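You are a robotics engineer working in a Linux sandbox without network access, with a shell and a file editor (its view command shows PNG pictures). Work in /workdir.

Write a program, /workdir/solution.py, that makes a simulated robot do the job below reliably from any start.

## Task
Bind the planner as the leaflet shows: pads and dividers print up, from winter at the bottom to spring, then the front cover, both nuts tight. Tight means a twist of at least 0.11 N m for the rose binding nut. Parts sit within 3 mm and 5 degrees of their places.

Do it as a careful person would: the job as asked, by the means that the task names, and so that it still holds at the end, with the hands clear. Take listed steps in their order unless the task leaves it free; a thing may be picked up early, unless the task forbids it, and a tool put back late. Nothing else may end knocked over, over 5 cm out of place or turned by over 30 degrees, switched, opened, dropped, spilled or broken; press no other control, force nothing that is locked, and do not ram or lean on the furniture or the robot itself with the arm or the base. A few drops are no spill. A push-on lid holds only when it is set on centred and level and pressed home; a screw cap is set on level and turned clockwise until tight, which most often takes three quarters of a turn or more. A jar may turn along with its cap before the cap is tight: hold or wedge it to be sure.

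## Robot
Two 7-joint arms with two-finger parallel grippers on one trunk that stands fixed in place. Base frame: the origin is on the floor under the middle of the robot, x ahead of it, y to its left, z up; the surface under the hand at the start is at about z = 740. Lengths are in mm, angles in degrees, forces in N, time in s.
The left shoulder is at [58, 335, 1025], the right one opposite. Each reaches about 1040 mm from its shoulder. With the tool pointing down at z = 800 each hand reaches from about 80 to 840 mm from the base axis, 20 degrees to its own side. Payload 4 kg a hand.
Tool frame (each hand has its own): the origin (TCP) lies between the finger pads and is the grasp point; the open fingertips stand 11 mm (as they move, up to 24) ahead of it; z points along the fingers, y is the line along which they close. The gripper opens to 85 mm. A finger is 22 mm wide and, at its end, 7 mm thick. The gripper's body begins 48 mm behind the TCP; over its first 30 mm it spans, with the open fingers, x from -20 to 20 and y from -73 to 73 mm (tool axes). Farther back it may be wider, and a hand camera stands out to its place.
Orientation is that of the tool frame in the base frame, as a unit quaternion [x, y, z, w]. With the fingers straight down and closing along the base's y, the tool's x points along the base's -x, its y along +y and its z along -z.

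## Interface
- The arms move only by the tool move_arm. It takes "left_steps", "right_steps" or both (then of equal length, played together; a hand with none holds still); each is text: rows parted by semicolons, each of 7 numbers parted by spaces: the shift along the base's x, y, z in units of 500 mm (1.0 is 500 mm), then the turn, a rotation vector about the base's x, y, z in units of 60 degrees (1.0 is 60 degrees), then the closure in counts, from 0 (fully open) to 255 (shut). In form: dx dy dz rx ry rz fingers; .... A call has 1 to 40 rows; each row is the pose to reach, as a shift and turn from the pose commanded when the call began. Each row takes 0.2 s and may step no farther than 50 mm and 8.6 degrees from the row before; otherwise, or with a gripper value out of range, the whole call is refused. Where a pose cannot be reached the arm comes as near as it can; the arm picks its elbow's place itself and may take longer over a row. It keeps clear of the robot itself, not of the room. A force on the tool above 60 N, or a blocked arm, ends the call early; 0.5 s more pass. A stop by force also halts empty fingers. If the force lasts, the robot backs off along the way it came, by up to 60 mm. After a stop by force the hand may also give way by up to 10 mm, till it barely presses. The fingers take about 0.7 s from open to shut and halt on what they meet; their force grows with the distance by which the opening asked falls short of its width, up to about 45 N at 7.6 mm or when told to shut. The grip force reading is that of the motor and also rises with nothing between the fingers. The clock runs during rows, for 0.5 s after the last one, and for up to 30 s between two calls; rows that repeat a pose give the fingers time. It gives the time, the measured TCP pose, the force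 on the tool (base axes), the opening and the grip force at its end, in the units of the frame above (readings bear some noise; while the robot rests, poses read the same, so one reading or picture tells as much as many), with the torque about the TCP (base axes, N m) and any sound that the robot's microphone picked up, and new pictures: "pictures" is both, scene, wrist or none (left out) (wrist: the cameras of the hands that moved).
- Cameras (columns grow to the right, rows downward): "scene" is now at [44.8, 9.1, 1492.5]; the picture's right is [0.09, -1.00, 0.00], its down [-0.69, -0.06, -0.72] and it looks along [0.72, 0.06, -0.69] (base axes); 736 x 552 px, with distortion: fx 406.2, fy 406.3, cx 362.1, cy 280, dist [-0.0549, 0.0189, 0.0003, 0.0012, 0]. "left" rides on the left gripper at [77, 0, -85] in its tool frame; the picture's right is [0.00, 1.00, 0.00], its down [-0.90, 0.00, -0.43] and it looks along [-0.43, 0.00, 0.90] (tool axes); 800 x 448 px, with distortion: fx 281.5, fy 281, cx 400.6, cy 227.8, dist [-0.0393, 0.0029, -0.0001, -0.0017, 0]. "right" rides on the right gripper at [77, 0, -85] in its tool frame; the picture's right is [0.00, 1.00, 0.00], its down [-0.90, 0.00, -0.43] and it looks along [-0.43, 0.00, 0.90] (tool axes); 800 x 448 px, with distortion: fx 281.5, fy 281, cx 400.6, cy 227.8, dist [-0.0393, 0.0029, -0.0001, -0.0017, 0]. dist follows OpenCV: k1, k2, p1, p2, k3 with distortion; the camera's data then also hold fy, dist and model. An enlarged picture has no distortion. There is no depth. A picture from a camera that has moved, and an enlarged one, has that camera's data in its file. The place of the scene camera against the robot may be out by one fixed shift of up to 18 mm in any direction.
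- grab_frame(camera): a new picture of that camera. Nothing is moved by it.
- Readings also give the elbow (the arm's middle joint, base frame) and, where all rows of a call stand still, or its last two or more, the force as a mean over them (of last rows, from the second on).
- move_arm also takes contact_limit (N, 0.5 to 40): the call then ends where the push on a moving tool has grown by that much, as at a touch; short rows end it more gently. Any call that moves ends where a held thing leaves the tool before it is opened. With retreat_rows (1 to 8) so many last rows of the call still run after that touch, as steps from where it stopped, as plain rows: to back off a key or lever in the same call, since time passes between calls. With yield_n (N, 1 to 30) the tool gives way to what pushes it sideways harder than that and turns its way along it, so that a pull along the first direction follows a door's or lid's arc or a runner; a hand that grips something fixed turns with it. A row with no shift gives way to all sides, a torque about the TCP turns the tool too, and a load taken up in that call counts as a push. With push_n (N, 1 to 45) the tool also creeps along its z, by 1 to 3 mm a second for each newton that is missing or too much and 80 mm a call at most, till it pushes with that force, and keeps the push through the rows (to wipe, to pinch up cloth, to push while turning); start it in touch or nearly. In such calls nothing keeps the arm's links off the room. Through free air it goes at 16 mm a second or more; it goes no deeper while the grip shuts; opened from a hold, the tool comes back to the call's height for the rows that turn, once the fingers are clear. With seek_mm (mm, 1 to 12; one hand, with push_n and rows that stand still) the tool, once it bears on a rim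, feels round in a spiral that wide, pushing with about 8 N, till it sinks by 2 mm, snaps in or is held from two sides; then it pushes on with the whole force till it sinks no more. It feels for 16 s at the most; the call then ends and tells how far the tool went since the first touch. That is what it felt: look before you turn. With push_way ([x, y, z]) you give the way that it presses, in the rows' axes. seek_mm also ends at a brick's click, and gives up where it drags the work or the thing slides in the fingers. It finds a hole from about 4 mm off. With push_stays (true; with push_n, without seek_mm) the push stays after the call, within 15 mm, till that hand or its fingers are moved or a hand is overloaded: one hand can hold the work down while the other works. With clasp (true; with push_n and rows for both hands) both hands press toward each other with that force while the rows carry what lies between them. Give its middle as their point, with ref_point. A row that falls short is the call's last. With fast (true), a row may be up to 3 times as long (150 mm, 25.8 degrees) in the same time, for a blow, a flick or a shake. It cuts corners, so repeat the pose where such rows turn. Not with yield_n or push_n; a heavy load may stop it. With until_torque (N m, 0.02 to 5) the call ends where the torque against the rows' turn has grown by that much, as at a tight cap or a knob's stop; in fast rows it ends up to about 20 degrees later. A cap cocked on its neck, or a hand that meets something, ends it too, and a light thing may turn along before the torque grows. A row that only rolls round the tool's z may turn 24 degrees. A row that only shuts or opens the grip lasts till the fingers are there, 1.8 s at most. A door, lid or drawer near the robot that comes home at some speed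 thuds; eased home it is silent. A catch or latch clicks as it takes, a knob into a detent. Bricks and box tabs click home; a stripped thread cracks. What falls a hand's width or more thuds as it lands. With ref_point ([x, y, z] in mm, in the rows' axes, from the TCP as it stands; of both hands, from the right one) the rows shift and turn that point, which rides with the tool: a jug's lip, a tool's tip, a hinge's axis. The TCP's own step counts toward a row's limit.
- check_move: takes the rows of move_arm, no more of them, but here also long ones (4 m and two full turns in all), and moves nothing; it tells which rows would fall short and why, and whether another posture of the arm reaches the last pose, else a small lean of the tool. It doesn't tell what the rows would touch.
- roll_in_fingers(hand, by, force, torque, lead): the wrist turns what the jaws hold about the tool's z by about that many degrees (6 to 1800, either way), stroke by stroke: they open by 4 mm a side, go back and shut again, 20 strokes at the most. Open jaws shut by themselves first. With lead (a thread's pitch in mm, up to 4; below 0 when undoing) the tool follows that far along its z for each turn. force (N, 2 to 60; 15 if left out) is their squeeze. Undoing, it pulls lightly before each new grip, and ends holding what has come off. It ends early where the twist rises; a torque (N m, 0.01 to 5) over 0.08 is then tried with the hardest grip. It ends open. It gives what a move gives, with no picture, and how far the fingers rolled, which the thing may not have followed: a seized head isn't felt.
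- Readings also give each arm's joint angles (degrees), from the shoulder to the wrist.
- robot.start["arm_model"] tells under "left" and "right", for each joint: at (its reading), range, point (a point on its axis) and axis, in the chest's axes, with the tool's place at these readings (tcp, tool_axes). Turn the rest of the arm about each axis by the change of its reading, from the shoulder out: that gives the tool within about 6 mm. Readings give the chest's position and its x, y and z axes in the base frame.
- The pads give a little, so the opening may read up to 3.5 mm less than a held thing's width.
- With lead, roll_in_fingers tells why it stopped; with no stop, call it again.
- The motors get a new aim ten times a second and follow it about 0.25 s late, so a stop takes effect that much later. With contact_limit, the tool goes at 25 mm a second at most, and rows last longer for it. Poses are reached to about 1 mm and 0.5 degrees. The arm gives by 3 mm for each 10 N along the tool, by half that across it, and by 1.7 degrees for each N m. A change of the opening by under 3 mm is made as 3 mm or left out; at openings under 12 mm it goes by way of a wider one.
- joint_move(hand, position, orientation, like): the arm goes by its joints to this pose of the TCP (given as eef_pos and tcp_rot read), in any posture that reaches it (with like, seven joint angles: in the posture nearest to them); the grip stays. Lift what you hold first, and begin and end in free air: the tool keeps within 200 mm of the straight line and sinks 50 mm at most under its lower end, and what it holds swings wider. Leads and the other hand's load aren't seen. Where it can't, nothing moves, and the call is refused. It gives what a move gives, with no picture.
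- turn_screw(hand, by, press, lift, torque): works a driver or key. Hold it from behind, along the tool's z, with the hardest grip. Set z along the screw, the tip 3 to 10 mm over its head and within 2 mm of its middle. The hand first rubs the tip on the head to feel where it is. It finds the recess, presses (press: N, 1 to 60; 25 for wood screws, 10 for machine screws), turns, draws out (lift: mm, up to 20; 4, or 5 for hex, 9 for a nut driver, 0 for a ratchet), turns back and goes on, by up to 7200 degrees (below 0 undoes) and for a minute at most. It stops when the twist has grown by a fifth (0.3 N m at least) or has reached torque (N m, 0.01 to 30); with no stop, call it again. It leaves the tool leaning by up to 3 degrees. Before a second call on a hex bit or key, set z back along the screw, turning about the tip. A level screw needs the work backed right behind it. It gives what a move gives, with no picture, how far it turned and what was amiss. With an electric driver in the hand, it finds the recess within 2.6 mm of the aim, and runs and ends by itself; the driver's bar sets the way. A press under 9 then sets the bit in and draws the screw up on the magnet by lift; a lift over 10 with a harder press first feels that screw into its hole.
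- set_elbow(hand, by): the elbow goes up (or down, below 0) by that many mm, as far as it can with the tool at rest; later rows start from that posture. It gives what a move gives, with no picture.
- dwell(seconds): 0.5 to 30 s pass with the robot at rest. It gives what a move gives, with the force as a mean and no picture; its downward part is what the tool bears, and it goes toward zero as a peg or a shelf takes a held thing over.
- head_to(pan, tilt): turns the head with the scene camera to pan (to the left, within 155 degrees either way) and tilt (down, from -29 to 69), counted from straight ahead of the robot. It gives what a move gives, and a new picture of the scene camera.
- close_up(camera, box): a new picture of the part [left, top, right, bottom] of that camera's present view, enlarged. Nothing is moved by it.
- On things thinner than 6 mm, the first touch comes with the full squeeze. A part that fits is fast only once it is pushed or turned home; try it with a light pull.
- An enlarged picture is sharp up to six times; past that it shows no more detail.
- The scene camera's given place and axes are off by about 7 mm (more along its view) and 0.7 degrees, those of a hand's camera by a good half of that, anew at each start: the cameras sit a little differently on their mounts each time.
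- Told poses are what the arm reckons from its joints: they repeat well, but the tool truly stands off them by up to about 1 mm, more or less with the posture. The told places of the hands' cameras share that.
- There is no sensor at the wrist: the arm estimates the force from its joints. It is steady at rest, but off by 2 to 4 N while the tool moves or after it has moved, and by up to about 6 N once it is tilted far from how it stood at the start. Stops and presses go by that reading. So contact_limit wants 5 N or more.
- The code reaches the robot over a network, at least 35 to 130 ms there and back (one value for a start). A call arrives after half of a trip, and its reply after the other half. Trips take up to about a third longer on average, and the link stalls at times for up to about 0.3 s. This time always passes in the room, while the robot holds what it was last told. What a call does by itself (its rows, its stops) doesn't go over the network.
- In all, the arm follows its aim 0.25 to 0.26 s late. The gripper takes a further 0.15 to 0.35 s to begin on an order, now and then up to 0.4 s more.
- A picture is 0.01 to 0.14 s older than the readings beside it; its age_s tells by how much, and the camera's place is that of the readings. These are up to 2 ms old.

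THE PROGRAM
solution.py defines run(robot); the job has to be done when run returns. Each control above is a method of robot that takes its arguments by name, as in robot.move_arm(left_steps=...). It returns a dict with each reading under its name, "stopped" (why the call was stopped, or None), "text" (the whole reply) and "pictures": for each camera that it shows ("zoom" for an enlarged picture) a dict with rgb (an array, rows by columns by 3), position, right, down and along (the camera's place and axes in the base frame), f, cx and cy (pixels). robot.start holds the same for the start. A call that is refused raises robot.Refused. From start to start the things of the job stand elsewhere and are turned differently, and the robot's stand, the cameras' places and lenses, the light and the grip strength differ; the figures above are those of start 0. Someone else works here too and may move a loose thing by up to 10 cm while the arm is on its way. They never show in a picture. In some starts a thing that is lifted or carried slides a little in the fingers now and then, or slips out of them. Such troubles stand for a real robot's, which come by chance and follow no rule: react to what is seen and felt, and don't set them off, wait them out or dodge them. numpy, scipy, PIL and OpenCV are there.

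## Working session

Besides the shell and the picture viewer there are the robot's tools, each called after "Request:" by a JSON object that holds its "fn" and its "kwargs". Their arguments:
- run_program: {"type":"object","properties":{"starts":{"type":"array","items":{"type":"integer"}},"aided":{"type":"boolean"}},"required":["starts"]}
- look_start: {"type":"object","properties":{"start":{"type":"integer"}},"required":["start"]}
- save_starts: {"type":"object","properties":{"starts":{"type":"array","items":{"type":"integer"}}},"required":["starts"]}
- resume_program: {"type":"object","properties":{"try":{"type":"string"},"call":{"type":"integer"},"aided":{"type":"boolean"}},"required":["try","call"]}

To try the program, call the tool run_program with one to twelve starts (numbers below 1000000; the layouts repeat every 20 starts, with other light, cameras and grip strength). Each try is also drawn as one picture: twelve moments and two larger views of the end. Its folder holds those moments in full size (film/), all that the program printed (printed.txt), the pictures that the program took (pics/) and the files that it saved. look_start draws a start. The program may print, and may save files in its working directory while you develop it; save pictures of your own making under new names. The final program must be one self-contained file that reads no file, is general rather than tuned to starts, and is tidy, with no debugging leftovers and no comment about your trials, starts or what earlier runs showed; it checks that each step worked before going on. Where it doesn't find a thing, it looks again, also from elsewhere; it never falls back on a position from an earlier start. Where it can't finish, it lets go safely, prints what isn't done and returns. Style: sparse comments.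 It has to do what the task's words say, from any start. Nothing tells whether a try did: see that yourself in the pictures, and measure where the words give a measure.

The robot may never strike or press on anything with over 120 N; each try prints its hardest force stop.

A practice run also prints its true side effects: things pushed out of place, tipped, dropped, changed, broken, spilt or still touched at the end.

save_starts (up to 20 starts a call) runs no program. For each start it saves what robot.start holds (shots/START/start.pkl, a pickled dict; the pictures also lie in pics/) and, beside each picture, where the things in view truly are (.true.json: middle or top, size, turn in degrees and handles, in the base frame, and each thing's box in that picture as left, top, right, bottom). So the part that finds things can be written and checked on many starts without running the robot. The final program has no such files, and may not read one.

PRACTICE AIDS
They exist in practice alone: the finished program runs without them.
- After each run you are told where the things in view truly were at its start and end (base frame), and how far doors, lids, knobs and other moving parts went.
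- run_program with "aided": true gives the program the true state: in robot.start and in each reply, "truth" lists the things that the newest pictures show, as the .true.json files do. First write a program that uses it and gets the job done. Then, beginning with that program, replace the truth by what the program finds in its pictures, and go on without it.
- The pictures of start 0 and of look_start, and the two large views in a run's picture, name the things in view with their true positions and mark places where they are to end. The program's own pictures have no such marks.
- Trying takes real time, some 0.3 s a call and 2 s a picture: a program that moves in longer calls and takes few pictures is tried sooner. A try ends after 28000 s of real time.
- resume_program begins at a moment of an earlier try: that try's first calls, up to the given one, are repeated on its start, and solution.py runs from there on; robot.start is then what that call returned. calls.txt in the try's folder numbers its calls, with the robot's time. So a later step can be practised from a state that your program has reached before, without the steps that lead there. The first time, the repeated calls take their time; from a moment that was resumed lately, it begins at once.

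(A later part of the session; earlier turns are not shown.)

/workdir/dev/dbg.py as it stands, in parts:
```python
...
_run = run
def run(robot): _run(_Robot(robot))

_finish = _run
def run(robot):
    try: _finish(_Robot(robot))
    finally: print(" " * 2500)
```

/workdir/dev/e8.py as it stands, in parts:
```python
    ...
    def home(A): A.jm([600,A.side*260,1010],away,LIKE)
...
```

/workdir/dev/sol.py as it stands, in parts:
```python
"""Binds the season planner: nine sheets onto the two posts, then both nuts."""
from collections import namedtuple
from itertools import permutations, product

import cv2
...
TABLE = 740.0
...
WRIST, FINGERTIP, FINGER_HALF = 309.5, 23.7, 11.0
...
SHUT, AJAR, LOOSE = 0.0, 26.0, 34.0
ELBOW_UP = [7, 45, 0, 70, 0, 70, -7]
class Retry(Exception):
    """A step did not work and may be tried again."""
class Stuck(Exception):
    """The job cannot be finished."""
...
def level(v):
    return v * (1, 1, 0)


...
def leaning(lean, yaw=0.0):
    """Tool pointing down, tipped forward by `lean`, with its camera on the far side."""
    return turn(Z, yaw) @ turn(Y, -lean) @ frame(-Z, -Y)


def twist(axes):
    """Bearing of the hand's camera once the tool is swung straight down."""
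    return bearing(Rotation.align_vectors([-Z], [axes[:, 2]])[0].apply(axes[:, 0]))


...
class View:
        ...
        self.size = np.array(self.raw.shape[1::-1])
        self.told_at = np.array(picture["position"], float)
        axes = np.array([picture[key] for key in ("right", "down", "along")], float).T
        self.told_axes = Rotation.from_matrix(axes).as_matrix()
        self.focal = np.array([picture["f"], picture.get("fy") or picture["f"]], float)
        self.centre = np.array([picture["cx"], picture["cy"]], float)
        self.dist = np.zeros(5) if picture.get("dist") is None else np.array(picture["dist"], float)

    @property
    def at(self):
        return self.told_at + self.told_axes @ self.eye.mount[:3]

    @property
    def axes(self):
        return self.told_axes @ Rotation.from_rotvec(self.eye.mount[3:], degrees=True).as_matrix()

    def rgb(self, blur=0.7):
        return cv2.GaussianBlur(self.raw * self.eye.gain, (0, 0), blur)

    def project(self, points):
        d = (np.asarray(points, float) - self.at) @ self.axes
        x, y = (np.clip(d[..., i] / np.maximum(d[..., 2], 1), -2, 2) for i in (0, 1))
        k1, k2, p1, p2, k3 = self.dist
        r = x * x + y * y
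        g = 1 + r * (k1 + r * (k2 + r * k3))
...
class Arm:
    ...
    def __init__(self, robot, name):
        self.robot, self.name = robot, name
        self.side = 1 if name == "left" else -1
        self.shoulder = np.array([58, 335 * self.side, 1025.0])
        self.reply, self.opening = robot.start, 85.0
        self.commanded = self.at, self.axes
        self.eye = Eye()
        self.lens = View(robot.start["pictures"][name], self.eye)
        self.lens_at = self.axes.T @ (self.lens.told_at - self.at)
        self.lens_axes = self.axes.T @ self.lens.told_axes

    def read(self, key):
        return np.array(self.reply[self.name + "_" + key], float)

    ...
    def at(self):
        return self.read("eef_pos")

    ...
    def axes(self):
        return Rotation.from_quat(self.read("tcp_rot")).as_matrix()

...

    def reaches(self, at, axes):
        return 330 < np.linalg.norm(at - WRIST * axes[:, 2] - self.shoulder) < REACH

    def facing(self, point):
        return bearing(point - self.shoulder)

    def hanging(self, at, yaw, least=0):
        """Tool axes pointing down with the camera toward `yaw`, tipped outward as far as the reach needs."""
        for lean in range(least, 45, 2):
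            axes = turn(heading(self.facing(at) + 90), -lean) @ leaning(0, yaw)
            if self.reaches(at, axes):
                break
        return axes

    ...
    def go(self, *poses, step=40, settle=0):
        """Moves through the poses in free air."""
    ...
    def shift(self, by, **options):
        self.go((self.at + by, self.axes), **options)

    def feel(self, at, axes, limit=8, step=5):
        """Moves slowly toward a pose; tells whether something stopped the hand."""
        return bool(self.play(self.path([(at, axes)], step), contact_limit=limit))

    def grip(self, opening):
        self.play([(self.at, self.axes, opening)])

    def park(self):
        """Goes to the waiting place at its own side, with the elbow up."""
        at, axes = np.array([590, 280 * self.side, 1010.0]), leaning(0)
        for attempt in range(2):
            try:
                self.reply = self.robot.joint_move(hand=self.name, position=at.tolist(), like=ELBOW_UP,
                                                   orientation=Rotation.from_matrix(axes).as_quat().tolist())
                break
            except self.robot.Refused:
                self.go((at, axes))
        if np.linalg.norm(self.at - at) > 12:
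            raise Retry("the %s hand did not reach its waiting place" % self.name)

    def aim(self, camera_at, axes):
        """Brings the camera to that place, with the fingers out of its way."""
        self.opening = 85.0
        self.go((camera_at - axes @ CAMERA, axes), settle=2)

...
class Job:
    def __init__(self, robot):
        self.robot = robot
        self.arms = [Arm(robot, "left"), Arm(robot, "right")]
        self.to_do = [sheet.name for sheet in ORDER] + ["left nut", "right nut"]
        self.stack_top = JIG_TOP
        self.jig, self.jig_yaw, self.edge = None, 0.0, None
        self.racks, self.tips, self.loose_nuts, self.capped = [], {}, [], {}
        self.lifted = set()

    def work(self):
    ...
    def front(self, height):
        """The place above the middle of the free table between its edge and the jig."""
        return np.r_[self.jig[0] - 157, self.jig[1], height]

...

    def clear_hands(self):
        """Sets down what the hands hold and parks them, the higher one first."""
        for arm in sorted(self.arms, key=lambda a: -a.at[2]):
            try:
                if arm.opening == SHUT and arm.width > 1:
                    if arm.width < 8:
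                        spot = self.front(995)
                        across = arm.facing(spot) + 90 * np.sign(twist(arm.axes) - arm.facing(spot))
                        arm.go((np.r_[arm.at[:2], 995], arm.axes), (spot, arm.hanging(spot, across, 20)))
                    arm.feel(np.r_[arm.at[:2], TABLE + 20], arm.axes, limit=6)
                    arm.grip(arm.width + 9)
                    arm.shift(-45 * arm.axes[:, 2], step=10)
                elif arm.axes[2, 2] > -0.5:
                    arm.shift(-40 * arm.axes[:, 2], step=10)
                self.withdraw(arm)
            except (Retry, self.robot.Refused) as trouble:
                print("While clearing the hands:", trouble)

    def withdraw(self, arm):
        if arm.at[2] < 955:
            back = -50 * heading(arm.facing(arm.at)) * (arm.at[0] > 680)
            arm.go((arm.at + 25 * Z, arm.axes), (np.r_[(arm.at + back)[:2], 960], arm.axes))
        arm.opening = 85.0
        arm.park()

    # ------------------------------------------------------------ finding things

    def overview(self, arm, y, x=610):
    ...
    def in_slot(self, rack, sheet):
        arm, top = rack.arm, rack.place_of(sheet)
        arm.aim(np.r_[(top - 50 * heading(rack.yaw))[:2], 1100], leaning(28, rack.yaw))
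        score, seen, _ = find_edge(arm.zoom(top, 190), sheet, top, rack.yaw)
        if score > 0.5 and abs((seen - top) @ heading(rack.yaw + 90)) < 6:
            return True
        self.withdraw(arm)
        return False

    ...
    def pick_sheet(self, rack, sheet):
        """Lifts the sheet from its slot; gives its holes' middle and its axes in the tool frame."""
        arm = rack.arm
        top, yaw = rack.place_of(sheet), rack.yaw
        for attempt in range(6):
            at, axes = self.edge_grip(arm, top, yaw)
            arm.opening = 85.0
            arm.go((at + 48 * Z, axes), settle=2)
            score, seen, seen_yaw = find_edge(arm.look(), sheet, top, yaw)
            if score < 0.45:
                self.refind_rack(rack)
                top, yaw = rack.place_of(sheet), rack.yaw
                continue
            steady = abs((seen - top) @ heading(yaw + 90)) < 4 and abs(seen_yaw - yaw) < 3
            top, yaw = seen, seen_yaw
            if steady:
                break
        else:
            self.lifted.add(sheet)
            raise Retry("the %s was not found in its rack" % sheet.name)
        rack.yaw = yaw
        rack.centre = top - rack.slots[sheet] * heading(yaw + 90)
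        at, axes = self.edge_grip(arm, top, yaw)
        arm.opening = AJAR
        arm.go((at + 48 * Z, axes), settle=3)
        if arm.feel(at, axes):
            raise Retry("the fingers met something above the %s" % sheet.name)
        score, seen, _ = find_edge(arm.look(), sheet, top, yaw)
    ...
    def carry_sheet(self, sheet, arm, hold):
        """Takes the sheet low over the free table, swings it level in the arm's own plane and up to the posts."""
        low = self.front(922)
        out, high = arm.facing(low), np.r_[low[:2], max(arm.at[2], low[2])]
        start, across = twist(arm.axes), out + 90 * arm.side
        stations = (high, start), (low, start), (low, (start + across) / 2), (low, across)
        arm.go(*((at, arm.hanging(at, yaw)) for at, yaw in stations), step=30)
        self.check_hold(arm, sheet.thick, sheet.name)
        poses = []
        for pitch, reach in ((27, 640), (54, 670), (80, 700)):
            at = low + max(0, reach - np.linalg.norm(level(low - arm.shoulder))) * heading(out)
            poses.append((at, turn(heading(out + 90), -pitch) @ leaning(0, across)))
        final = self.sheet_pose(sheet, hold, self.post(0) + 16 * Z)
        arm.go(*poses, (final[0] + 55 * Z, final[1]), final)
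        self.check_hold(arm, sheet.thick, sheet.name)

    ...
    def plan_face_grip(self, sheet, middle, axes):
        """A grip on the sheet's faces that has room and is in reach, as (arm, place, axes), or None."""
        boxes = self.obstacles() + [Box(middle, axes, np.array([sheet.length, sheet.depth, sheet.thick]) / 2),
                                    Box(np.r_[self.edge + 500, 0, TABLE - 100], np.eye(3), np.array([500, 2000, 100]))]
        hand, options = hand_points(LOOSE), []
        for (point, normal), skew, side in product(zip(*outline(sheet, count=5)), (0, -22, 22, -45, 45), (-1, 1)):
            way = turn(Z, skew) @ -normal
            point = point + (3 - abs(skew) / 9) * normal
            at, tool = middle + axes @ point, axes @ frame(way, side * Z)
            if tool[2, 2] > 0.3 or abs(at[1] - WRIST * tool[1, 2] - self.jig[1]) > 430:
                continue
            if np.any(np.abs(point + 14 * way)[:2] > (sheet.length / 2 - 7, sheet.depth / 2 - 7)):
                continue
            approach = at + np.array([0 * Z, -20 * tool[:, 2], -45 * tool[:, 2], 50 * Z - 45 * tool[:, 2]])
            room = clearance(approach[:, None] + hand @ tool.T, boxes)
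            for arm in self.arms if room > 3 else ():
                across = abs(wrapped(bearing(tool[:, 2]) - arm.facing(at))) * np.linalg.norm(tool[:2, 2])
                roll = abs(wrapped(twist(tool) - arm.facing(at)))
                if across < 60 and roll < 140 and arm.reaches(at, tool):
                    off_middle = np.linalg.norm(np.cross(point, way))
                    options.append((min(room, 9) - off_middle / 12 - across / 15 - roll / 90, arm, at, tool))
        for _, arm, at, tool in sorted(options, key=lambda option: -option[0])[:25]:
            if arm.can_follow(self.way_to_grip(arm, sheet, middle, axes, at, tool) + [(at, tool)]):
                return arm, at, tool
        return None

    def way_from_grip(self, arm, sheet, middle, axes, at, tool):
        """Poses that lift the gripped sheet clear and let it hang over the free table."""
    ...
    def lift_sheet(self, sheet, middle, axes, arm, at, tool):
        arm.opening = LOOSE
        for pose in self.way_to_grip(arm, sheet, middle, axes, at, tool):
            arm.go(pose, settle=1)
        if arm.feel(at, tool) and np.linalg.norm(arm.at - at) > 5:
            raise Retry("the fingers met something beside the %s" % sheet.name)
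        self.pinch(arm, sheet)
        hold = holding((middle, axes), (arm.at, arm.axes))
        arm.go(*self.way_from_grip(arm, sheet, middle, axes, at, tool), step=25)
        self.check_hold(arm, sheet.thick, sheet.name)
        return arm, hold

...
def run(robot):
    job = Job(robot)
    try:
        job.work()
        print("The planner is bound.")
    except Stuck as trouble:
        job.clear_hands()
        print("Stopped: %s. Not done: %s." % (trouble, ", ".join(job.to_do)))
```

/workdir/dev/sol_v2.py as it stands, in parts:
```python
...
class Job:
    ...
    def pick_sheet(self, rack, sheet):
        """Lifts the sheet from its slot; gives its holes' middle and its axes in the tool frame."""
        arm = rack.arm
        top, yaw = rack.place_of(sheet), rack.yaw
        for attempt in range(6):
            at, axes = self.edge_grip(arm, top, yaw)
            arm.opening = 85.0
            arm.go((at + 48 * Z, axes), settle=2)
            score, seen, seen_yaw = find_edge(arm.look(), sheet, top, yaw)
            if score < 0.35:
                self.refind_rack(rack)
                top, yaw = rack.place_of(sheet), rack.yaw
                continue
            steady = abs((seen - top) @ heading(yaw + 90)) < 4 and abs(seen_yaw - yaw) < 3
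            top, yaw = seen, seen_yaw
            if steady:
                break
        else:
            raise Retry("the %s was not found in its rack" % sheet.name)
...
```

```bash
cd /workdir; sed -n '/## bind/,$p' runs/015_start12/printed.txt | grep -v "pic " | cut -c1-230 | sed -E 's/ T\[[^]]*\]//' | head -220
```

```text
## bind (winter pad)
 33 t=63.2 move r p[ 752.6 -280.4  903.6] q[ 2 60 -7 34  7 83 -9] F[-0.3  0.2  0.7] w85.3 g0 
   = find_edge (0.49, [ 756.48 -281.33  853.  ], -3.00)
 35 t=64.8 move r p[ 756.3 -281.6  903.8] q[  2  60  -7  34   7  82 -10] F[-1.4 -0.9  1.1] w26.1 g0 
 36 t=67.4 move r p[ 756.  -281.   855.4] q[  2  61  -7  41   7  74 -10] F[-2.   0.3  1.2] w26.1 g0 
   = find_edge (0.47, [ 756.98 -281.36  853.  ], -3.00)
 38 t=69.0 move r p[ 756.1 -281.2  856.1] q[  2  61  -7  41   7  74 -10] F[-1.4 -0.6  1.4] w4.9 g33 
 39 t=70.2 move r p[ 756.3 -280.9  892. ] q[  2  60  -7  37   7  79 -10] F[-2.4 -0.2 -1.5] w4.9 g33 
 40 t=71.6 move r p[ 726.2 -280.   994.1] q[  2  52  -7  34   6  89 -10] F[-1.4 -1.  -0.5] w4.9 g33 
 41 t=76.6 move r p[607.1  19.9 922.2] q[ 33  53   2  44  -2  82 -88] F[-2.  -1.2 -0.8] w4.9 g33 
## DROP winter pad row 22 at [607.16  19.84 922.15]
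 42 t=78.1 move r p[607.6  19.4 921.9] q[ 33  38   2  78  -2  43 -88] F[-2.3  0.5  0.4] w29.9 g0 
Trying again: dropped on purpose
## clear_hands ()
 43 t=79.6 join l p[ 589.7  280.1 1010.2] q[  0  33 -11  69   6  79 -10] F[ 2.3 -0.1  0.1] w85.3 g0 
 44 t=80.6 move r p[607.5  19.7 960.2] q[ 34  36   2  75  -2  49 -88] F[-0.6 -0.5  1.2] w29.9 g0 
 45 t=85.4 join r p[ 590.1 -279.8 1010. ] q[  0  33 -10  69   6  79  -9] F[-1.7 -2.2 -1.6] w29.9 g0 
## bind (winter pad)
## in_slot (-, winter pad)
 46 t=87.2 move r p[ 678.2 -277.5  989.2] q[  3  28  -6  88  12  38 -18] F[-3.1 -1.5 -0.3] w85.3 g0 
   = find_edge (0.00, [ 777.31 -275.83  853.  ], -7.00)
 48 t=90.3 join r p[ 590.4 -279.9 1010. ] q[ 0 33 -9 69  5 79 -9] F[-0.3 -0.1  0.4] w85.3 g0 
   = in_slot False
 49 t=92.7 move l p[ 541.6   19.3 1008.4] q[ 39  24  -5  90  28  48 -59] F[ 1.5 -0.6  1.5] w85.3 g0 
 51 t=94.8 move l p[ 660.9  169.9 1008.5] q[ 14  27  -7  85  19  43 -31] F[ 0.4 -0.2  1.9] w85.3 g0 
 53 t=97.0 move l p[ 561.1  339.7 1009.5] q[-12  12 -13 108   4  32  -2] F[ 1.6 -1.8  2.7] w85.3 g0 
 55 t=100.4 join l p[ 590.7  280.1 1010. ] q[ -1  33 -11  68   6  79 -10] F[ 0.  -0.8  0.3] w85.3 g0 
 56 t=103.0 move r p[ 540.9   20.  1008.7] q[ 43  28  -5  84  28  52 -61] F[-2.1 -1.3  0.5] w85.3 g0 
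 58 t=105.2 move r p[ 662.  -131.1 1008.7] q[ 19  29  -7  82  21  45 -36] F[-3.   0.6  2.8] w85.3 g0 
 60 t=107.3 move r p[ 560.3 -300.1 1009. ] q[ -4  12 -11 108   9  32 -12] F[-1.  -1.  -0.8] w85.3 g0 
 62 t=110.5 join r p[ 589.8 -279.9 1010. ] q[ -1  33 -11  69   6  79 -10] F[-2.2  0.1  0.3] w85.3 g0 
   = find_stray (0.38, [557.89   1.15 745.94], [[-0.55 -0.84 -0.01] [ 0.84 -0.55  0.01] [-0.01  0.    1.  ]])
   = find_nuts ((0.94, [ 617.5 -150.   740. ]), (0.82, [601. 141. 740.]))
## located [557.89   1.15 742.5 ] tilt 0 yaw 123 nuts [array([ 617.5, -150. ,  740. ]), array([601., 141., 740.])] TRUTH [([559.0, 1.0, 742.0], -57.0, 0), ([600.0, 141.0, 746.0], -86.0, 0), ([619.0, -149.0, 746.0], 23.0, 0)]
## plan_face_grip (winter pad, [557.89   1.15 742.5 ], [[-0.55 -0.84  0.  ] [ 0.84 -0.55  0.  ] [ 0.    0.    1.  ]])
 63 check left left hand would fall short: row 11, 12 (row 11: the arm would meet the robot's body; short by 48.0 mm and 0.0 degrees; another posture of the arm reaches the last pose)
 64 check left left hand would fall short: row 9 (row 9: the arm would meet the robot's body; short by 42.0 mm and 0.0 degrees; another posture of the arm reaches the last pose)
 65 check left left hand would fall short: row 11, 12 (row 11: the arm would meet the robot's body; short by 51.0 mm and 0.0 degrees; no clear posture reaches the last pose from here; it does with the tool turned by
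 66 check left left hand would fall short: row 9, 10 (row 9: the arm would meet the robot's body; short by 49.0 mm and 0.0 degrees; no clear posture reaches the last pose from here; it does with the tool turned by [
 67 check left left hand would fall short: row 11, 12 (row 11: the arm would meet the robot's body; short by 51.0 mm and 0.0 degrees; no clear posture reaches the last pose from here; it does with the tool turned by
 68 check right right hand would fall short: row 11, 12 (row 11: the arm would meet the robot's body; short by 38.0 mm and 0.0 degrees; no clear posture reaches the last pose from here; it does with the tool turned b
 69 check left left hand would fall short: row 9, 10 (row 9: the arm would meet the robot's body; short by 49.0 mm and 0.0 degrees; no clear posture reaches the last pose from here; it does with the tool turned by [
 70 check right right hand would fall short: row 11, 12 (row 11: the arm would meet the robot's body; short by 45.0 mm and 0.0 degrees; no clear posture reaches the last pose from here; it does with the tool turned b
 71 check right right hand would fall short: row 11, 12 (row 11: the arm would meet the robot's body; short by 39.0 mm and 0.0 degrees; no clear posture reaches the last pose from here; it does with the tool turned b
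 72 check left every row is in reach
   = plan_face_grip (left, [479.98  43.31 742.5 ], [[ 0.84  0.    0.55] [ 0.55  0.   -0.84] [ 0.    1.    0.  ]])
## read_sheet (winter pad, [557.89   1.15 742.5 ], [[-0.55 -0.84  0.  ] [ 0.84 -0.55  0.  ] [ 0.    0.    1.  ]])
 73 t=117.7 move r p[ 529.3    1.4 1008.7] q[ 42  25  -5  89  29  50 -62] F[-2.1 -0.4  0. ] w85.3 g0 
 76 t=121.3 join r p[ 590.  -280.  1010.2] q[ 0 33 -9 69  5 79 -9] F[-1.4 -0.2  0.4] w85.3 g0 
   = find_holes None
   = find_holes [[614.19  -9.78 745.6 ] [570.28  57.09 745.6 ]]
   = shows_print True
   = read_sheet [[ 0.55  0.84  0.  ] [-0.84  0.55  0.  ] [ 0.   -0.    1.  ]]
## lift_sheet (winter pad, [557.89   1.15 742.5 ], [[ 0.55  0.84  0.  ] [-0.84  0.55  0.  ] [ 0.   -0.    1.  ]], left, [479.98  43.31 742.5 ])
 77 t=123.8 move l p[ 574.   -10.2 1026.5] q[ 35  36   2  60   0  74 -93] F[0.2 0.5 2.2] w33.6 g0 
 78 t=127.6 move l p[594.1 -21.4 950.5] q[  53   57   23  128  -10  -90 -109] F[ 2.3 -4.2  4. ] w33.6 g0 
 79 t=130.8 move l p[455.2  82.2 832.7] q[   5   82    8  135   63 -118  -62] F[ 4.4 -3.1  3.6] w33.6 g0 
 80 t=132.2 move l p[455.1  80.  741.8] q[  -8   95   -4  123   67 -102  -53] F[ 2.1 -2.3  3.7] w33.6 g0 
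 81 t=134.6 move l p[480.2  43.  742.4] q[ -7  94 -12 120  62 -95 -54] F[ 3.3 -3.2  2.3] w33.6 g0 
 82 t=136.0 move l p[480.3  43.2 742.4] q[ -7  94 -12 120  62 -95 -54] F[ 3.5 -3.2  2.1] w5.2 g32 
 83 t=142.0 move l p[ 574.1  -10.3 1027.2] q[  10   47  -59   58 -137  -83   62] F[ 0.9 -1.3 -1.3] w4.9 g32 
   = lift_sheet (left, ([83.18  0.03 77.85], [[-0.  1.  0.] [ 0. -0.  1.] [ 1.  0. -0.]]))
## hand_over (winter pad, left, ([83.18  0.03 77.85], [[-0.  1.  0.] [ 0. -0.  1.] [ 1.  0. -0.]]))
 84 t=143.2 move l p[596.7 -20.5 997.8] q[  21   58  -52   34 -137  -99   57] F[0.3 1.4 1.1] w4.9 g33 
 85 t=145.2 move l p[607.   45.2 984.3] q[ -25   64  -78   75 -154  -56   56] F[ 1.7 -2.5 -1. ] w4.9 g32 
 86 t=148.8 move r p[607.1 -43.9 963.1] q[  1  42 -10  79 -45  61 -75] F[ 0.5 -1.  -0.1] w26.4 g0 
 87 t=150.8 move r p[608.  -20.2 939.3] q[  4  44 -10  79 -46  58 -75] F[-1.5 -1.  -0.9] w26.4 g0 
 88 t=152.1 move r p[607.5 -19.8 939.8] q[  4  44 -10  79 -46  57 -75] F[-3.4 -1.   1. ] w4.9 g33 
 89 t=153.3 move l p[607.5  45.2 984.3] q[ -25   63  -78   76 -154  -56   55] F[ 1.7 -1.7 -0.2] w26.1 g0 
 90 t=154.9 move l p[ 607.7  108.8 1048.8] q[ -31   62  -86   70 -154  -68   56] F[ 3.2 -2.4 -1.1] w26.1 g0 
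 91 t=163.9 join l p[ 589.5  280.3 1009.6] q[ -1  33 -11  69   6  79  -9] F[ 1.4 -2.1 -0.2] w26.1 g0 
   = hand_over (right, ([ 0.  0. 97.], [[ 1.  0.  0.] [ 0.  0. -1.] [ 0.  1.  0.]]))
 92 t=166.7 move r p[607.7  19.1 922.6] q[ 35  53   8  45  -6  82 -86] F[-1.1 -0.6  0.9] w4.9 g33 
 93 t=171.3 move r p[709.9  20.6 848.8] q[ 37  68 -13  94 -45 -75 -68] F[-1.2 -0.1  2.4] w4.9 g33 
 94 t=174.1 move l p[773.2  18.5 934.1] q[ 28  54  -1  48  18  54 -36] F[-0.4 -0.9  0.8] w85.3 g0 
   = find_holes [[804.68 -24.9  834.64] [807.06  55.06 834.79]]
   = shows_print True
 96 t=175.3 move r p[709.8  22.1 838.8] q[ 37  68 -13  94 -43 -75 -69] F[-1.7 -0.7  1.7] w4.9 g33 
   = find_holes [[805.62 -20.26 825.71] [805.81  59.74 825.78]]
   = shows_print True
 98 t=177.8 move r p[709.8  22.3 813.1] q[ 37  72 -12  92 -42 -76 -71] F[-1.9 -1.3  1.3] w4.9 g33 
   = sheet_rise 0.39
100 t=179.2 move r p[709.8  22.2 813.5] q[ 37  72 -12  92 -42 -76 -71] F[-1.8 -1.   0.9] w13.9 g0 
101 t=181.0 move r p[665.8  22.6 821.2] q[ 40  70 -14  99 -44 -82 -73] F[-1.8  0.   0.6] w13.9 g0 
   = sheet_rise 0.85
   = shows_print True
103 t=183.1 move l p[728.2  38.7 959.5] q[ 29  45  -1  62  18  50 -38] F[ 0.3 -1.3  2. ] w85.3 g0 
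104 t=185.3 join l p[ 590.9  280.2 1010.1] q[ -1  33 -12  69   6  79 -10] F[ 1.1 -0.8  0.6] w85.3 g0 
105 t=186.7 move r p[665.   22.1 959.9] q[ 38  52 -16 104 -50 -74 -63] F[-2.2 -1.3  0.9] w13.9 g0 
106 t=195.2 join r p[ 589.8 -280.1 1009.8] q[ -1  33 -11  69   6  79  -9] F[-3.   0.6  0.9] w13.9 g0 
## bind (winter divider)
107 t=197.8 move l p[685.6 331.1 904.5] q[ -2  50  -4  55   3  75 -26] F[-0.2 -0.5 -0.7] w85.3 g0 
   = find_edge (0.80, [686.37 330.26 853.  ], 24.00)
109 t=199.4 move l p[685.7 329.9 903.2] q[ -2  50  -4  55   4  75 -26] F[0.4 0.4 2.2] w26.1 g0 
110 t=202.0 move l p[686.7 329.7 856.1] q[ -2  53  -4  59   3  69 -26] F[ 1.2 -0.3  2.2] w26.1 g0 
   = find_edge (0.79, [676.12 326.24 853.  ], 24.00)
112 t=203.4 move l p[686.6 330.2 856.2] q[ -2  53  -4  59   4  69 -26] F[0.9 0.2 2.4] w2.0 g29 
113 t=204.6 move l p[686.5 329.8 892.6] q[ -2  51  -4  56   3  74 -26] F[ 1.2 -0.7 -0.5] w0.0 g28 STOP stopped in row 3 (left hand): the held thing left the tool; the commanded pose is now the measured one
Trying again: the left hand did not arrive (stopped in row 3 (left hand): the held thing left the tool; the commanded pose is now the measured one)
## clear_hands ()
114 t=205.5 join r p[ 589.9 -279.8 1009.6] q[ -1  33 -11  69   6  79  -9] F[-0.5  0.6  1.3] w13.9 g0 
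115 t=206.7 move l p[636.2 330.4 958.9] q[ -2  40  -4  64   3  76 -26] F[-0.2 -0.4  0.8] w0.0 g28 
116 t=208.3 join l p[ 589.9  280.  1010. ] q[ -1  33 -10  69   6  79 -10] F[ 0.8 -0.7  0.8] w0.0 g28 
## bind (winter divider)
## in_slot (-, winter divider)
117 t=210.3 move l p[615.3 298.4 989.2] q[ 14  22   4  97  22  40 -50] F[0.7 0.3 1.4] w85.3 g0 
   = find_edge (0.90, [688.75 328.56 853.  ], 23.50)
   = in_slot True
119 t=212.3 move l p[686.9 330.6 903.7] q[ -2  50  -5  55   4  74 -26] F[ 1.  -0.3  1.3] w85.3 g0 
   = find_edge (0.76, [686.93 327.77 853.  ], 24.00)
121 t=213.9 move l p[686.4 327.7 904.1] q[ -2  51  -5  54   4  76 -26] F[ 0.  -0.2  0.4] w26.1 g0 
122 t=216.5 move l p[686.2 327.3 855.3] q[ -2  53  -5  59   4  68 -27] F[ 0.9 -0.3  1.9] w26.1 g0 
   = find_edge (0.78, [676.23 323.55 853.  ], 24.00)
124 t=218.3 move l p[686.1 328.2 856.1] q[ -2  53  -5  59   5  69 -27] F[0.3 2.4 1.7] w2.0 g29 
125 t=219.6 move l p[686.6 327.6 891.6] q[ -2  51  -5  56   4  73 -26] F[ 0.8 -1.9  0.7] w2.0 g29 
126 t=221.0 move l p[686.  328.1 994.6] q[ -1  48  -4  43   4  90 -26] F[ 1.5 -0.4 -0.1] w2.0 g29 
## DROP winter divider row 12 at [607.36  19.65 946.2 ]
127 t=224.6 move l p[607.8  19.6 921.7] q[ 28  50  -2  52   2  78 -60] F[ 1.4 -0.4  0.7] w29.9 g0 
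   SOUND heard: thud
Trying again: dropped on purpose
## clear_hands ()
128 t=225.4 join r p[ 590.1 -279.7 1009.8] q[ -1  33 -11  69   6  79  -9] F[-3.  -0.6  1.2] w13.9 g0 
129 t=226.5 move l p[608.   19.8 960.5] q[ 28  49  -2  47   2  84 -60] F[ 1.1 -0.9 -0.9] w29.9 g0 
130 t=229.9 join l p[ 590.4  280.4 1010.4] q[  0  33 -10  68   6  79 -10] F[ 0.3 -1.3 -0.1] w29.9 g0 
## bind (winter divider)
## in_slot (-, winter divider)
131 t=231.9 move l p[615.3 295.4 988.7] q[ 15  22   4  98  23  39 -51] F[ 0.7 -2.3  2.1] w85.3 g0 
   = find_edge (0.01, [681.65 322.76 853.  ], 27.50)
133 t=234.9 join l p[ 590.2  280.2 1010.5] q[  0  33 -10  69   6  79  -9] F[1.  0.8 0.1] w85.3 g0 
   = in_slot False
134 t=237.3 move l p[ 540.9   18.9 1008.5] q[ 40  24  -4  90  28  48 -59] F[1.  0.1 1.3] w85.3 g0 
136 t=239.5 move l p[ 661.6  171.  1008.3] q[ 13  28  -9  85  19  43 -31] F[ 1.  -0.7  2. ] w85.3 g0 
138 t=241.6 move l p[ 561.2  338.8 1009.3] q[-13  12 -14 108   6  32  -4] F[ 1.3 -0.5  2.5] w85.3 g0 
140 t=244.9 join l p[ 590.3  279.7 1010.2] q[ -2  33 -12  69   7  79 -10] F[ 2.1 -1.9  1.5] w85.3 g0 
141 t=247.5 move r p[ 540.8   19.3 1008.7] q[ 43  28  -4  84  28  52 -61] F[-2.5 -0.3  1.2] w85.3 g0 
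143 t=249.6 move r p[ 662.1 -130.4 1009.1] q[ 19  29  -7  81  21  45 -35] F[-1.7 -0.9  0.6] w85.3 g0 
145 t=251.7 move r p[ 560.4 -300.2 1008.6] q[ -4  12 -11 108   8  33 -12] F[-2.4  0.2  1.2] w85.3 g0 
147 t=254.9 join r p[ 589.9 -280.1 1010.2] q[  0  33 -10  69   6  79 -10] F[-2.  -0.7  0.4] w85.3 g0 
   = find_stray (0.67, [599.35 -38.85 743.31], [[ 0.8  -0.6  -0.01] [ 0.6   0.8   0.02] [-0.01 -0.02  1.  ]])
   = find_nuts ((0.94, [ 617.5 -150.   740. ]), (0.83, [601. 141. 740.]), (0.42, [ 940.  -157.5  740. ]))
## located [599.35 -38.85 741.  ] tilt 0 yaw 37 nuts [array([ 617.5, -150. ,  740. ]), array([601., 141., 740.])] TRUTH [([604.0, -45.0, 741.0], -143.0, 180), ([600.0, 141.0, 746.0], -86.0, 0), ([619.0, -149.0, 746.0], 23.0, 0)]
## plan_face_grip (winter divider, [599.35 -38.85 741.  ], [[ 0.8 -0.6  0. ] [ 0.6  0.8  0. ] [ 0.   0.   1. ]])
## plan_drag (winter divider, [599.35 -38.85 741.  ], [[ 0.8 -0.6  0. ] [ 0.6  0.8  0. ] [ 0.   0.   1. ]])
   = plan_drag [-54.99  54.99   0.  ]
148 t=262.6 move r p[599.4 -38.9 790.3] q[ 22  56 -14  66  13  59  -8] F[-1.8 -0.6  2.2] w0.0 g26 
149 t=264.7 move r p[600.1 -38.5 765.9] q[ 22  58 -13  67  14  57  -8] F[-2.4 -1.6  1.8] w0.0 g27 STOP stopped in row 7 (right hand): the force on the tool changed by as much as was asked; the commanded pose n
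150 t=269.9 move r p[547.4  15.7 766. ] q[ 29  56 -12  72  13  53 -16] F[-0.1 -2.9  8.2] w0.0 g25 
151 t=271.1 move r p[544.8  15.9 800.5] q[ 29  53 -13  71  12  57 -15] F[-1.6  0.  -0.2] w0.0 g27 
152 t=271.9 move r p[547.   16.2 806.2] q[ 29  53 -13  71  13  58 -15] F[-1.5 -0.2  1. ] w0.0 g26 
153 t=273.6 move r p[546.9  16.2 960.4] q[ 29  44 -14  58  10  78 -13] F[-1.6 -1.4  1.1] w0.0 g27 
154 t=275.8 join r p[ 589.9 -280.7 1009.9] q[ -1  33 -11  68   6  79  -9] F[-1.8 -0.8  1.1] w0.0 g27 
155 t=278.2 move l p[ 541.1   19.7 1009.1] q[ 38  24  -6  90  29  49 -60] F[-0.2 -1.6  1.7] w85.3 g0 
157 t=280.4 move l p[ 661.5  170.3 1008.1] q[ 13  28  -9  85  20  43 -32] F[ 0.7 -2.6  1.5] w85.3 g0 
159 t=282.5 move l p[ 560.8  339.6 1009.4] q[-14  12 -14 108   5  33  -3] F[0.3 0.1 1.8] w85.3 g0 
161 t=285.7 join l p[ 590.2  280.  1010.2] q[ -1  33 -11  69   6  79 -10] F[ 0.3  0.4 -0.8] w85.3 g0 
162 t=288.3 move r p[ 541.2   20.5 1009.3] q[ 44  28  -4  84  29  52 -62] F[-0.9  1.1  1.1] w85.3 g0 
164 t=290.4 move r p[ 661.7 -130.4 1008.4] q[ 19  29  -7  82  21  45 -36] F[-2.5 -0.6  0.7] w85.3 g0 
166 t=292.6 move r p[ 560.4 -300.4 1008.8] q[ -4  12 -11 108   9  33 -12] F[-2.7 -1.3  1.2] w85.3 g0 
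168 t=295.8 join r p[ 589.8 -279.8 1009.8] q[  0  33 -11  69   6  79 -10] F[-2.6 -0.5  0.1] w85.3 g0 
   = find_stray (0.69, [547.19  15.14 743.78], [[-0.8   0.59 -0.  ] [-0.59 -0.8   0.02] [ 0.01  0.02  1.  ]])
   = find_nuts ((0.94, [ 617.5 -150.   740. ]), (0.82, [601. 141. 740.]), (0.41, [ 940.  -157.5  740. ]))
## located [547.19  15.14 741.  ] tilt 0 yaw 36 nuts [array([ 617.5, -150. ,  740. ]), array([601., 141., 740.])] TRUTH [([553.0, 9.0, 741.0], -144.0, 180), ([600.0, 141.0, 746.0], -86.0, 0), ([619.0, -149.0, 746.0], 23.0, 0)]
## plan_face_grip (winter divider, [547.19  15.14 741.  ], [[-0.8   0.59  0.  ] [-0.59 -0.8   0.  ] [ 0.    0.    1.  ]])
169 check right every row is in reach
   = plan_face_grip (right, [484.43 -31.18 741.  ], [[ 0.59  0.    0.8 ] [-0.8   0.    0.59] [ 0.   -1.    0.  ]])
## read_sheet (winter divider, [547.19  15.14 741.  ], [[-0.8   0.59  0.  ] [-0.59 -0.8   0.  ] [ 0.    0.    1.  ]])
170 t=302.3 move r p[ 518.9   14.7 1009.1] q[ 44  25  -5  88  29  51 -64] F[-1.5  0.4  0.9] w85.3 g0 
173 t=306.1 join r p[ 590.3 -280.1 1010.3] q[ 0 33 -9 68  5 79 -9] F[-2.  -1.1  1.3] w85.3 g0 
   = find_holes None
   = find_holes [[554.6   71.41 741.15] [489.83  24.45 741.15]]
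   = shows_print False
   = read_sheet [[-0.8  -0.59 -0.  ] [-0.59  0.8  -0.  ] [ 0.   -0.   -1.  ]]
## lift_sheet (winter divider, [547.19  15.14 741.  ], [[-0.8  -0.59 -0.  ] [-0.59  0.8  -0.  ] [ 0.   -0.   -1.  ]], right, [484.43 -31.18 741.  ])
174 t=308.6 move r p[ 595.2   12.8 1026.1] q[ 33  40   1  54  -1  77 -89] F[-2.1 -0.8  1.9] w33.6 g0 
175 t=312.4 move r p[597.8  12.3 950. ] q[ 30  56  -2 128   2 -94 -89] F[-1.6 -1.   1. ] w33.6 g0 
176 t=315.8 move r p[448.6 -57.4 831.5] q[  -5  104  -32  142   47 -118  -21] F[-2.  -1.7  0. ] w33.6 g0 
177 t=317.2 move r p[447.3 -58.2 740.9] q[ -15  116  -29  129   57 -104  -20] F[-3.1 -1.4  0.8] w33.6 g0 
178 t=319.8 move r p[484.9 -31.3 740.6] q[-13 113 -36 124  50 -98 -24] F[-2.2 -1.7  0.3] w33.6 g0 
179 t=321.2 move r p[485.1 -30.9 741.4] q[-13 113 -36 124  50 -98 -24] F[-2.4 -1.8  1.3] w2.0 g29 
180 t=326.7 move r p[ 595.2   12.9 1026.6] q[   9   58  -81   52 -116  -94   62] F[-1.2 -1.2 -0.5] w2.0 g29 
   = lift_sheet (right, ([-41.51   0.03  77.39], [[-0.   -1.    0.  ] [ 0.01  0.    1.  ] [-1.    0.    0.01]]))
## hand_over (winter divider, right, ([-41.51   0.03  77.39], [[-0.   -1.    0.  ] [ 0.01  0.    1.  ] [-1.    0.    0.01]]))
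181 t=329.1 move r p[608.2  19.3 996.7] q[  19   65  -82   31 -110 -107  145] F[-2.1  0.1 -0.5] w2.0 g29 
182 t=331.6 move r p[607.4 -17.2 968.4] q[ -11   84 -118   77  -95  -88  176] F[-2.6 -0.7 -0.8] w2.0 g29 
183 t=332.4 move r p[607.4 -17.5 968.8] q[ -10   86 -123   78  -90  -92  175] F[-1.8 -1.2 -0.1] w2.0 g29 
Trying again: the right hand did not arrive (out of reach)
## clear_hands ()
184 t=333.2 join l p[ 590.2  280.  1010.3] q[ -1  33 -11  68   6  79 -10] F[ 1.2 -0.3  0.5] w85.3 g0 
185 t=334.2 move r p[607.  -17.1 994.9] q[  -7   86 -129   75  -88  -98  175] F[-2.5 -1.2 -1.3] w2.0 g29 
186 t=335.1 move r p[607.2 -17.3 994.9] q[  -7   86 -129   75  -88  -97  175] F[-2.4 -1.3 -1.2] w2.0 g29 
While clearing the hands: the right hand did not arrive (out of reach)
## bind (winter divider)
## in_slot (-, winter divider)
187 t=337.1 move l p[615.4 295.8 989. ] q[ 15  22   3  97  24  40 -51] F[ 0.9 -1.1  1.3] w85.3 g0 
   = find_edge (0.01, [668.02 321.87 853.  ], 27.50)
189 t=340.1 join l p[ 590.   279.9 1010.1] q[  0  32 -10  69   6  78 -10] F[1.5 0.3 0.4] w85.3 g0 
   = in_slot False
190 t=342.5 move l p[ 541.2   19.7 1009. ] q[ 39  24  -5  90  28  49 -58] F[1.1 0.3 2.7] w85.3 g0 
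192 t=343.9 move l p[ 569.3   47.5 1007.7] q[ 31  23  -7  92  25  43 -45] F[-0.1  0.6  0.6] w85.3 g0 STOP stopped in row 4 (right hand): the force on the tool passed its limit at 62 N (the readings are from af
Trying again: the left hand did not arrive (stopped in row 4 (right hand): the force on the tool passed its limit at 62 N (the readings are from after the stop) (hand on the other arm); the commanded pose is now the measured one)
## clear_hands ()
193 t=346.7 join l p[ 589.8  280.1 1010. ] q[ -1  33 -11  69   6  79 -10] F[ 2.4 -1.3  1.2] w85.3 g0 
194 t=347.7 move r p[620.1  -3.1 992.2] q[  -3   83 -126   68  -87  -99  175] F[-1.9  0.   0.8] w2.0 g29 
195 t=348.5 move r p[620.   -3.  992.1] q[  -3   83 -126   68  -87  -99  175] F[-1.9  0.   0.8] w2.0 g29 
While clearing the hands: the right hand did not arrive (out of reach)
## bind (winter divider)
## in_slot (-, winter divider)
196 t=350.5 move l p[615.9 295.7 989.1] q[ 14  22   3  97  23  40 -50] F[ 2.2 -1.9  0.8] w85.3 g0 
   = find_edge (0.01, [674.17 309.67 853.  ], 26.50)
198 t=353.5 join l p[ 589.3  280.4 1010.3] q[  0  32 -10  69   6  78 -10] F[ 0.9 -1.2 -0.7] w85.3 g0 
   = in_slot False
199 t=355.9 move l p[ 541.9   19.4 1008.9] q[ 39  24  -5  90  27  48 -58] F[ 0.5 -0.2  2.8] w85.3 g0 
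201 t=357.6 move l p[ 598.3   83.  1011.6] q[ 24  23  -9  92  25  40 -41] F[1.3 2.4 3.3] w85.3 g0 STOP stopped in row 5 (right hand): the force on the tool passed its limit at 63 N (the readings are from after
Trying again: the left hand did not arrive (stopped in row 5 (right hand): the force on the tool passed its limit at 63 N (the readings are from after the stop) (hand on the other arm); the commanded pose is now the measured one)
## clear_hands ()
202 t=360.3 join l p[ 589.4  280.5 1009.9] q[ -1  33 -12  69   6  79 -10] F[ 1.6 -1.6 -0.4] w85.3 g0 
203 t=361.3 move r p[645.2  26.3 999.1] q[   1   81 -124   59  -86  -96  175] F[-1.6 -0.4 -0.4] w2.0 g29 
204 t=362.2 move r p[645.2  26.2 999.3] q[   1   81 -124   59  -86  -96  175] F[-1.6 -0.5 -0.3] w2.0 g29 
While clearing the hands: the right hand did not arrive (out of reach)
## bind (winter divider)
```

View /workdir/runs/015_start12/film.png

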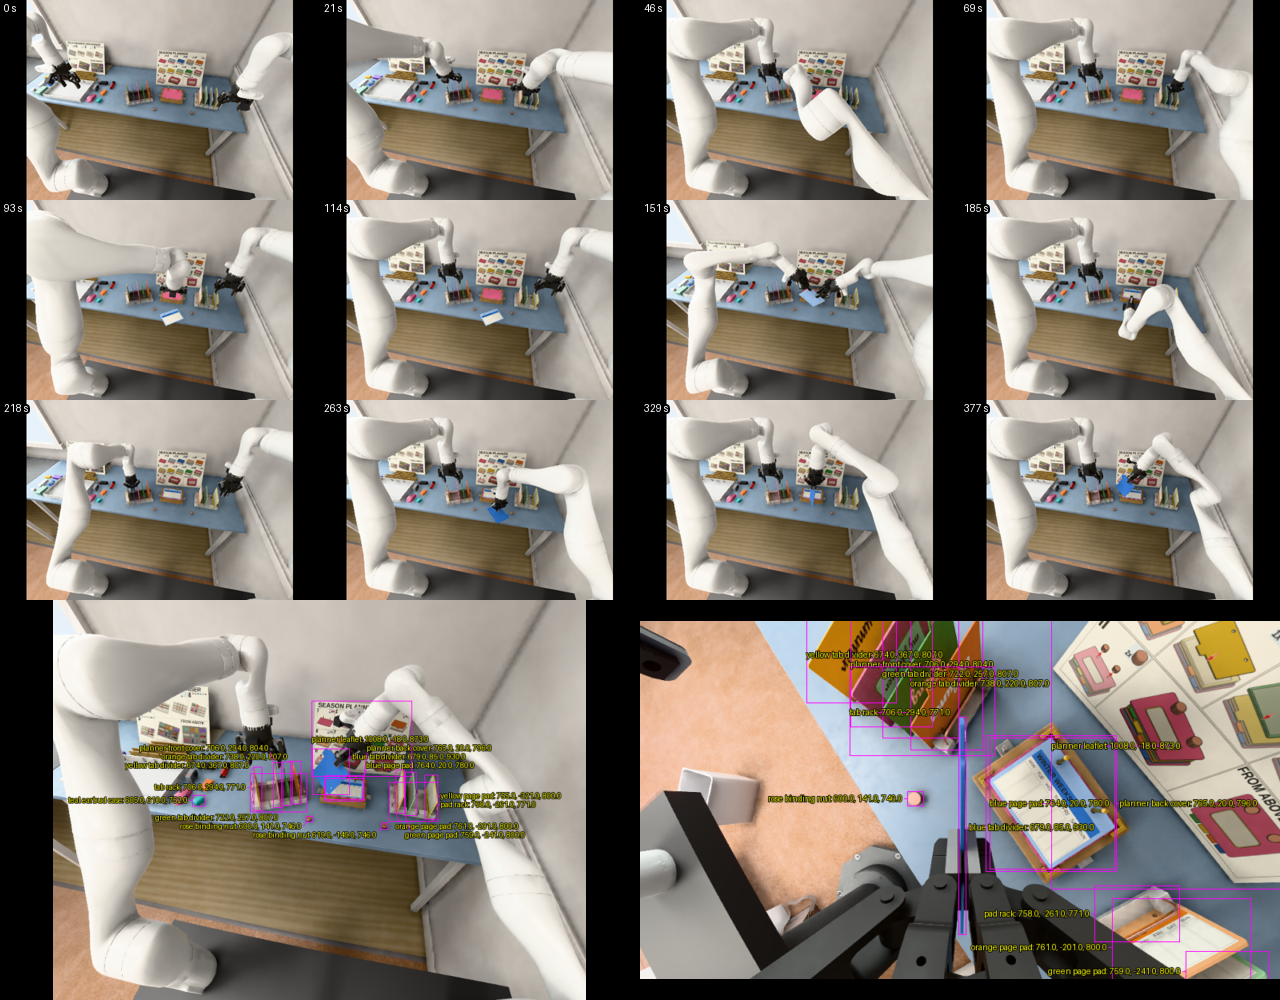

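```bash
cd /workdir/dev; cat > ed.py <<'E'
class Ed:
    def __init__(s, path='sol.py'): s.path=path; s.t=open(path).read()
    def rep(s,old,new,many=False):
        assert s.t.count(old)>=1, ('missing',old)
        assert many or s.t.count(old)==1, ('many',old)
        s.t=s.t.replace(old,new)
    def between(s,a,b,new):
        i=s.t.index(a); j=s.t.index(b,i); s.t=s.t[:i]+new+s.t[j:]
    def save(s): open(s.path,'w').write(s.t)
E
python3 - <<'E'
from ed import Ed
e=Ed()
e.between("    def clear_hands(self):","    def withdraw(",'''    def clear_hands(self):
        """Sets down what the hands hold and parks them, the higher one first."""
        for arm in sorted(self.arms, key=lambda a: -a.at[2]):
            for step in (self.let_go, self.withdraw, self.let_go, self.withdraw):
                try:
                    step(arm)
                except (Retry, self.robot.Refused) as trouble:
                    print("While clearing the hands:", trouble)
                if arm.parked and not arm.loaded:
                    break
            else:
                raise Stuck("the %s hand does not come clear" % arm.name)

    def let_go(self, arm):
        if not arm.loaded:
            if arm.axes[2, 2] > -0.5:
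                arm.shift(-40 * arm.axes[:, 2], step=10)
            return
        if arm.width < 8:
            spot = self.front(995)
            across = arm.facing(spot) + (90 if twist(arm.axes) > arm.facing(spot) else -90)
            arm.go((np.r_[arm.at[:2], 995], arm.axes), (spot, arm.hanging(spot, across, 20)))
        arm.feel(np.r_[arm.at[:2], TABLE + 20], arm.axes, limit=6)
        arm.grip(arm.width + 9)
        arm.shift(-45 * arm.axes[:, 2], step=10)

''')
e.rep('''        arm.opening = 85.0
        arm.park()
''','''        arm.park()
''')
e.rep('''        self.shoulder = np.array([58, 335 * self.side, 1025.0])
''','''        self.shoulder = np.array([58, 335 * self.side, 1025.0])
        self.home = np.array([590, 280 * self.side, 1010.0])
''')
e.rep('''    def reaches(self, at, axes):''','''    @property
    def loaded(self):
        return self.opening == SHUT and self.width > 1

    @property
    def parked(self):
        return np.linalg.norm(self.at - self.home) < 12

    def reaches(self, at, axes):''')
e.between("        at, axes = np.array([590, 280","    def aim(",'''        axes = leaning(0)
        for attempt in range(2):
            try:
                self.reply = self.robot.joint_move(hand=self.name, position=self.home.tolist(), like=ELBOW_UP,
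                                                   orientation=Rotation.from_matrix(axes).as_quat().tolist())
                break
            except self.robot.Refused:
                self.go((self.home, axes))
        if not self.parked:
            raise Retry("the %s hand did not reach its waiting place" % self.name)

    def raise_elbow(self):
        self.reply = self.robot.set_elbow(hand=self.name, by=300)

''')
e.rep('''        arm.go(*self.way_from_grip(arm, sheet, middle, axes, at, tool), step=25)
''','''        up, ahead, hung = self.way_from_grip(arm, sheet, middle, axes, at, tool)
        arm.go(up, ahead, step=25)
        arm.raise_elbow()
        arm.go(hung, step=25)
''')
e.rep('''                    options.append((min(room, 9) - off_middle / 12 - across / 15 - roll / 90, arm, at, tool))''',
'''                    cramped = max(0, 340 - np.linalg.norm(level(at - WRIST * tool[:, 2])))
                    merit = min(room, 9) - off_middle / 12 - cramped / 12 - across / 30 - roll / 90
                    options.append((merit, arm, at, tool))''')
e.rep("            if score < 0.45:\n","            if score < 0.35:\n")
e.rep("self.lifted = set()","self.lifted = {}")
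e.rep('''            self.lifted.add(sheet)
            raise Retry("the %s was not found in its rack"''','''            self.lifted[sheet] = 0.7
            raise Retry("the %s was not found in its rack"''')
e.rep("        self.lifted.add(sheet)\n","        self.lifted[sheet] = score\n")
e.rep("if score > 0.5 and abs((seen - top)","if score > 0.7 * self.lifted[sheet] and abs((seen - top)")
e.rep('''        stations = (high, start), (low, start), (low, (start + across) / 2), (low, across)
        arm.go(*((at, arm.hanging(at, yaw)) for at, yaw in stations), step=30)''','''        stations = (high, start, 0), (low, start, 6), (low, (start + across) / 2, 12), (low, across, 14)
        arm.go(*((at, arm.hanging(at, yaw, lean)) for at, yaw, lean in stations), step=30)''')
e.between("def run(robot):","zzzz" if False else "        print(\"Stopped: %s. Not done",'''def run(robot):
    job = Job(robot)
    try:
        job.work()
        print("The planner is bound.")
    except Stuck as trouble:
        with suppress(Stuck):
            job.clear_hands()
''')
e.rep("from collections import namedtuple\n","from collections import namedtuple\nfrom contextlib import suppress\n")
e.save()
E
tail -12 sol.py; (cat sol.py dbg.py e10.py; echo 'SEED, COUNT, PLAN = 0, 5, {0: 5, 1: 14, 2: 1, 3: 28, 4: 33}') > ../solution.py
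cat > brief.sh <<'E'
#!/bin/bash
# condensed log
grep -E "^##|Trying|While|STOP|SOUND|REFUSED|Stopped|bound|Traceback|Error|= find_stray|= plan_|= in_slot|short" "$1/printed.txt" | grep -vE "carry_sheet|thread_sheet|## in_slot|## clear_hands|## plan_|## read_sheet|## lift_sheet|as much as was asked" | sed -E 's/ T\[[^]]*\]//; s/array//g; s/  +/ /g' | cut -c1-${2:-200}
E
```

```text
        raise Stuck("the %s nut does not come down" % arm.name)


def run(robot):
    job = Job(robot)
    try:
        job.work()
        print("The planner is bound.")
    except Stuck as trouble:
        with suppress(Stuck):
            job.clear_hands()
        print("Stopped: %s. Not done: %s." % (trouble, ", ".join(job.to_do)))
```

Request:
{"fn": "run_program", "kwargs": {"starts": [11], "aided": true}}

```text
start 11: the program ran to its end; ended at 3819 s after 2022 calls; force stops 0; side effects: none; picture: runs/016_start11/film.png
truly, at the start (base frame, mm): blue page pad middle [699.0, -307.0, 800.0], turned 0.0 degrees; blue tab divider middle [688.0, 277.0, 807.0], turned -152.0 degrees; orange page pad middle [699.0, -227.0, 800.0], turned 0.0 degrees; orange tab divider middle [745.0, 171.0, 807.0], turned -152.0 degrees; yellow page pad middle [699.0, -347.0, 800.0], turned 0.0 degrees; yellow tab divider middle [670.0, 312.0, 807.0], turned -152.0 degrees; green page pad middle [699.0, -267.0, 800.0], turned 0.0 degrees; green tab divider middle [726.0, 206.0, 807.0], turned -152.0 degrees; planner front cover middle [707.0, 241.0, 804.0], turned -152.0 degrees; rose binding nut middle [699.0, 66.0, 746.0], turned -8.0 degrees; rose binding nut middle [675.0, -93.0, 746.0], turned -44.0 degrees; pad rack middle [699.0, -287.0, 771.0], turned -90.0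 degrees; teal earbud case middle [655.0, 560.0, 752.0], turned -20.0 degrees; pink travel mouse middle [670.0, 645.0, 755.0], turned -4.0 degrees
truly, at the end (base frame, mm): blue page pad middle [816.0, -31.0, 780.0], turned -90.0 degrees; blue tab divider middle [809.0, -31.0, 784.0], turned -90.0 degrees; orange page pad middle [816.0, -31.0, 787.0], turned -90.0 degrees; orange tab divider middle [809.0, -31.0, 791.0], turned -90.0 degrees; yellow page pad middle [705.0, -28.0, 768.0], turned -98.0 degrees; yellow tab divider middle [669.0, 312.0, 807.0], turned -152.0 degrees; green page pad middle [699.0, -267.0, 800.0], turned 0.0 degrees; green tab divider middle [726.0, 206.0, 807.0], turned -152.0 degrees; planner front cover middle [707.0, 241.0, 804.0], turned -152.0 degrees; rose binding nut middle [698.0, 83.0, 746.0], turned 11.0 degrees; rose binding nut middle [663.0, -116.0, 746.0], turned -90.0 degrees; pad rack middle [699.0, -287.0, 771.0], turned -90.0 degrees; tab rack middle [707.0, 241.0, 771.0], turned -62.0 degrees; teal earbud case middle [655.0, 560.0, 752.0], turned -20.0 degrees; planner back cover middle [815.0, -30.0, 796.0], turned -90.0 degrees; orange battery case middle [750.0, 570.0, 750.0], turned -10.0 degrees
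```

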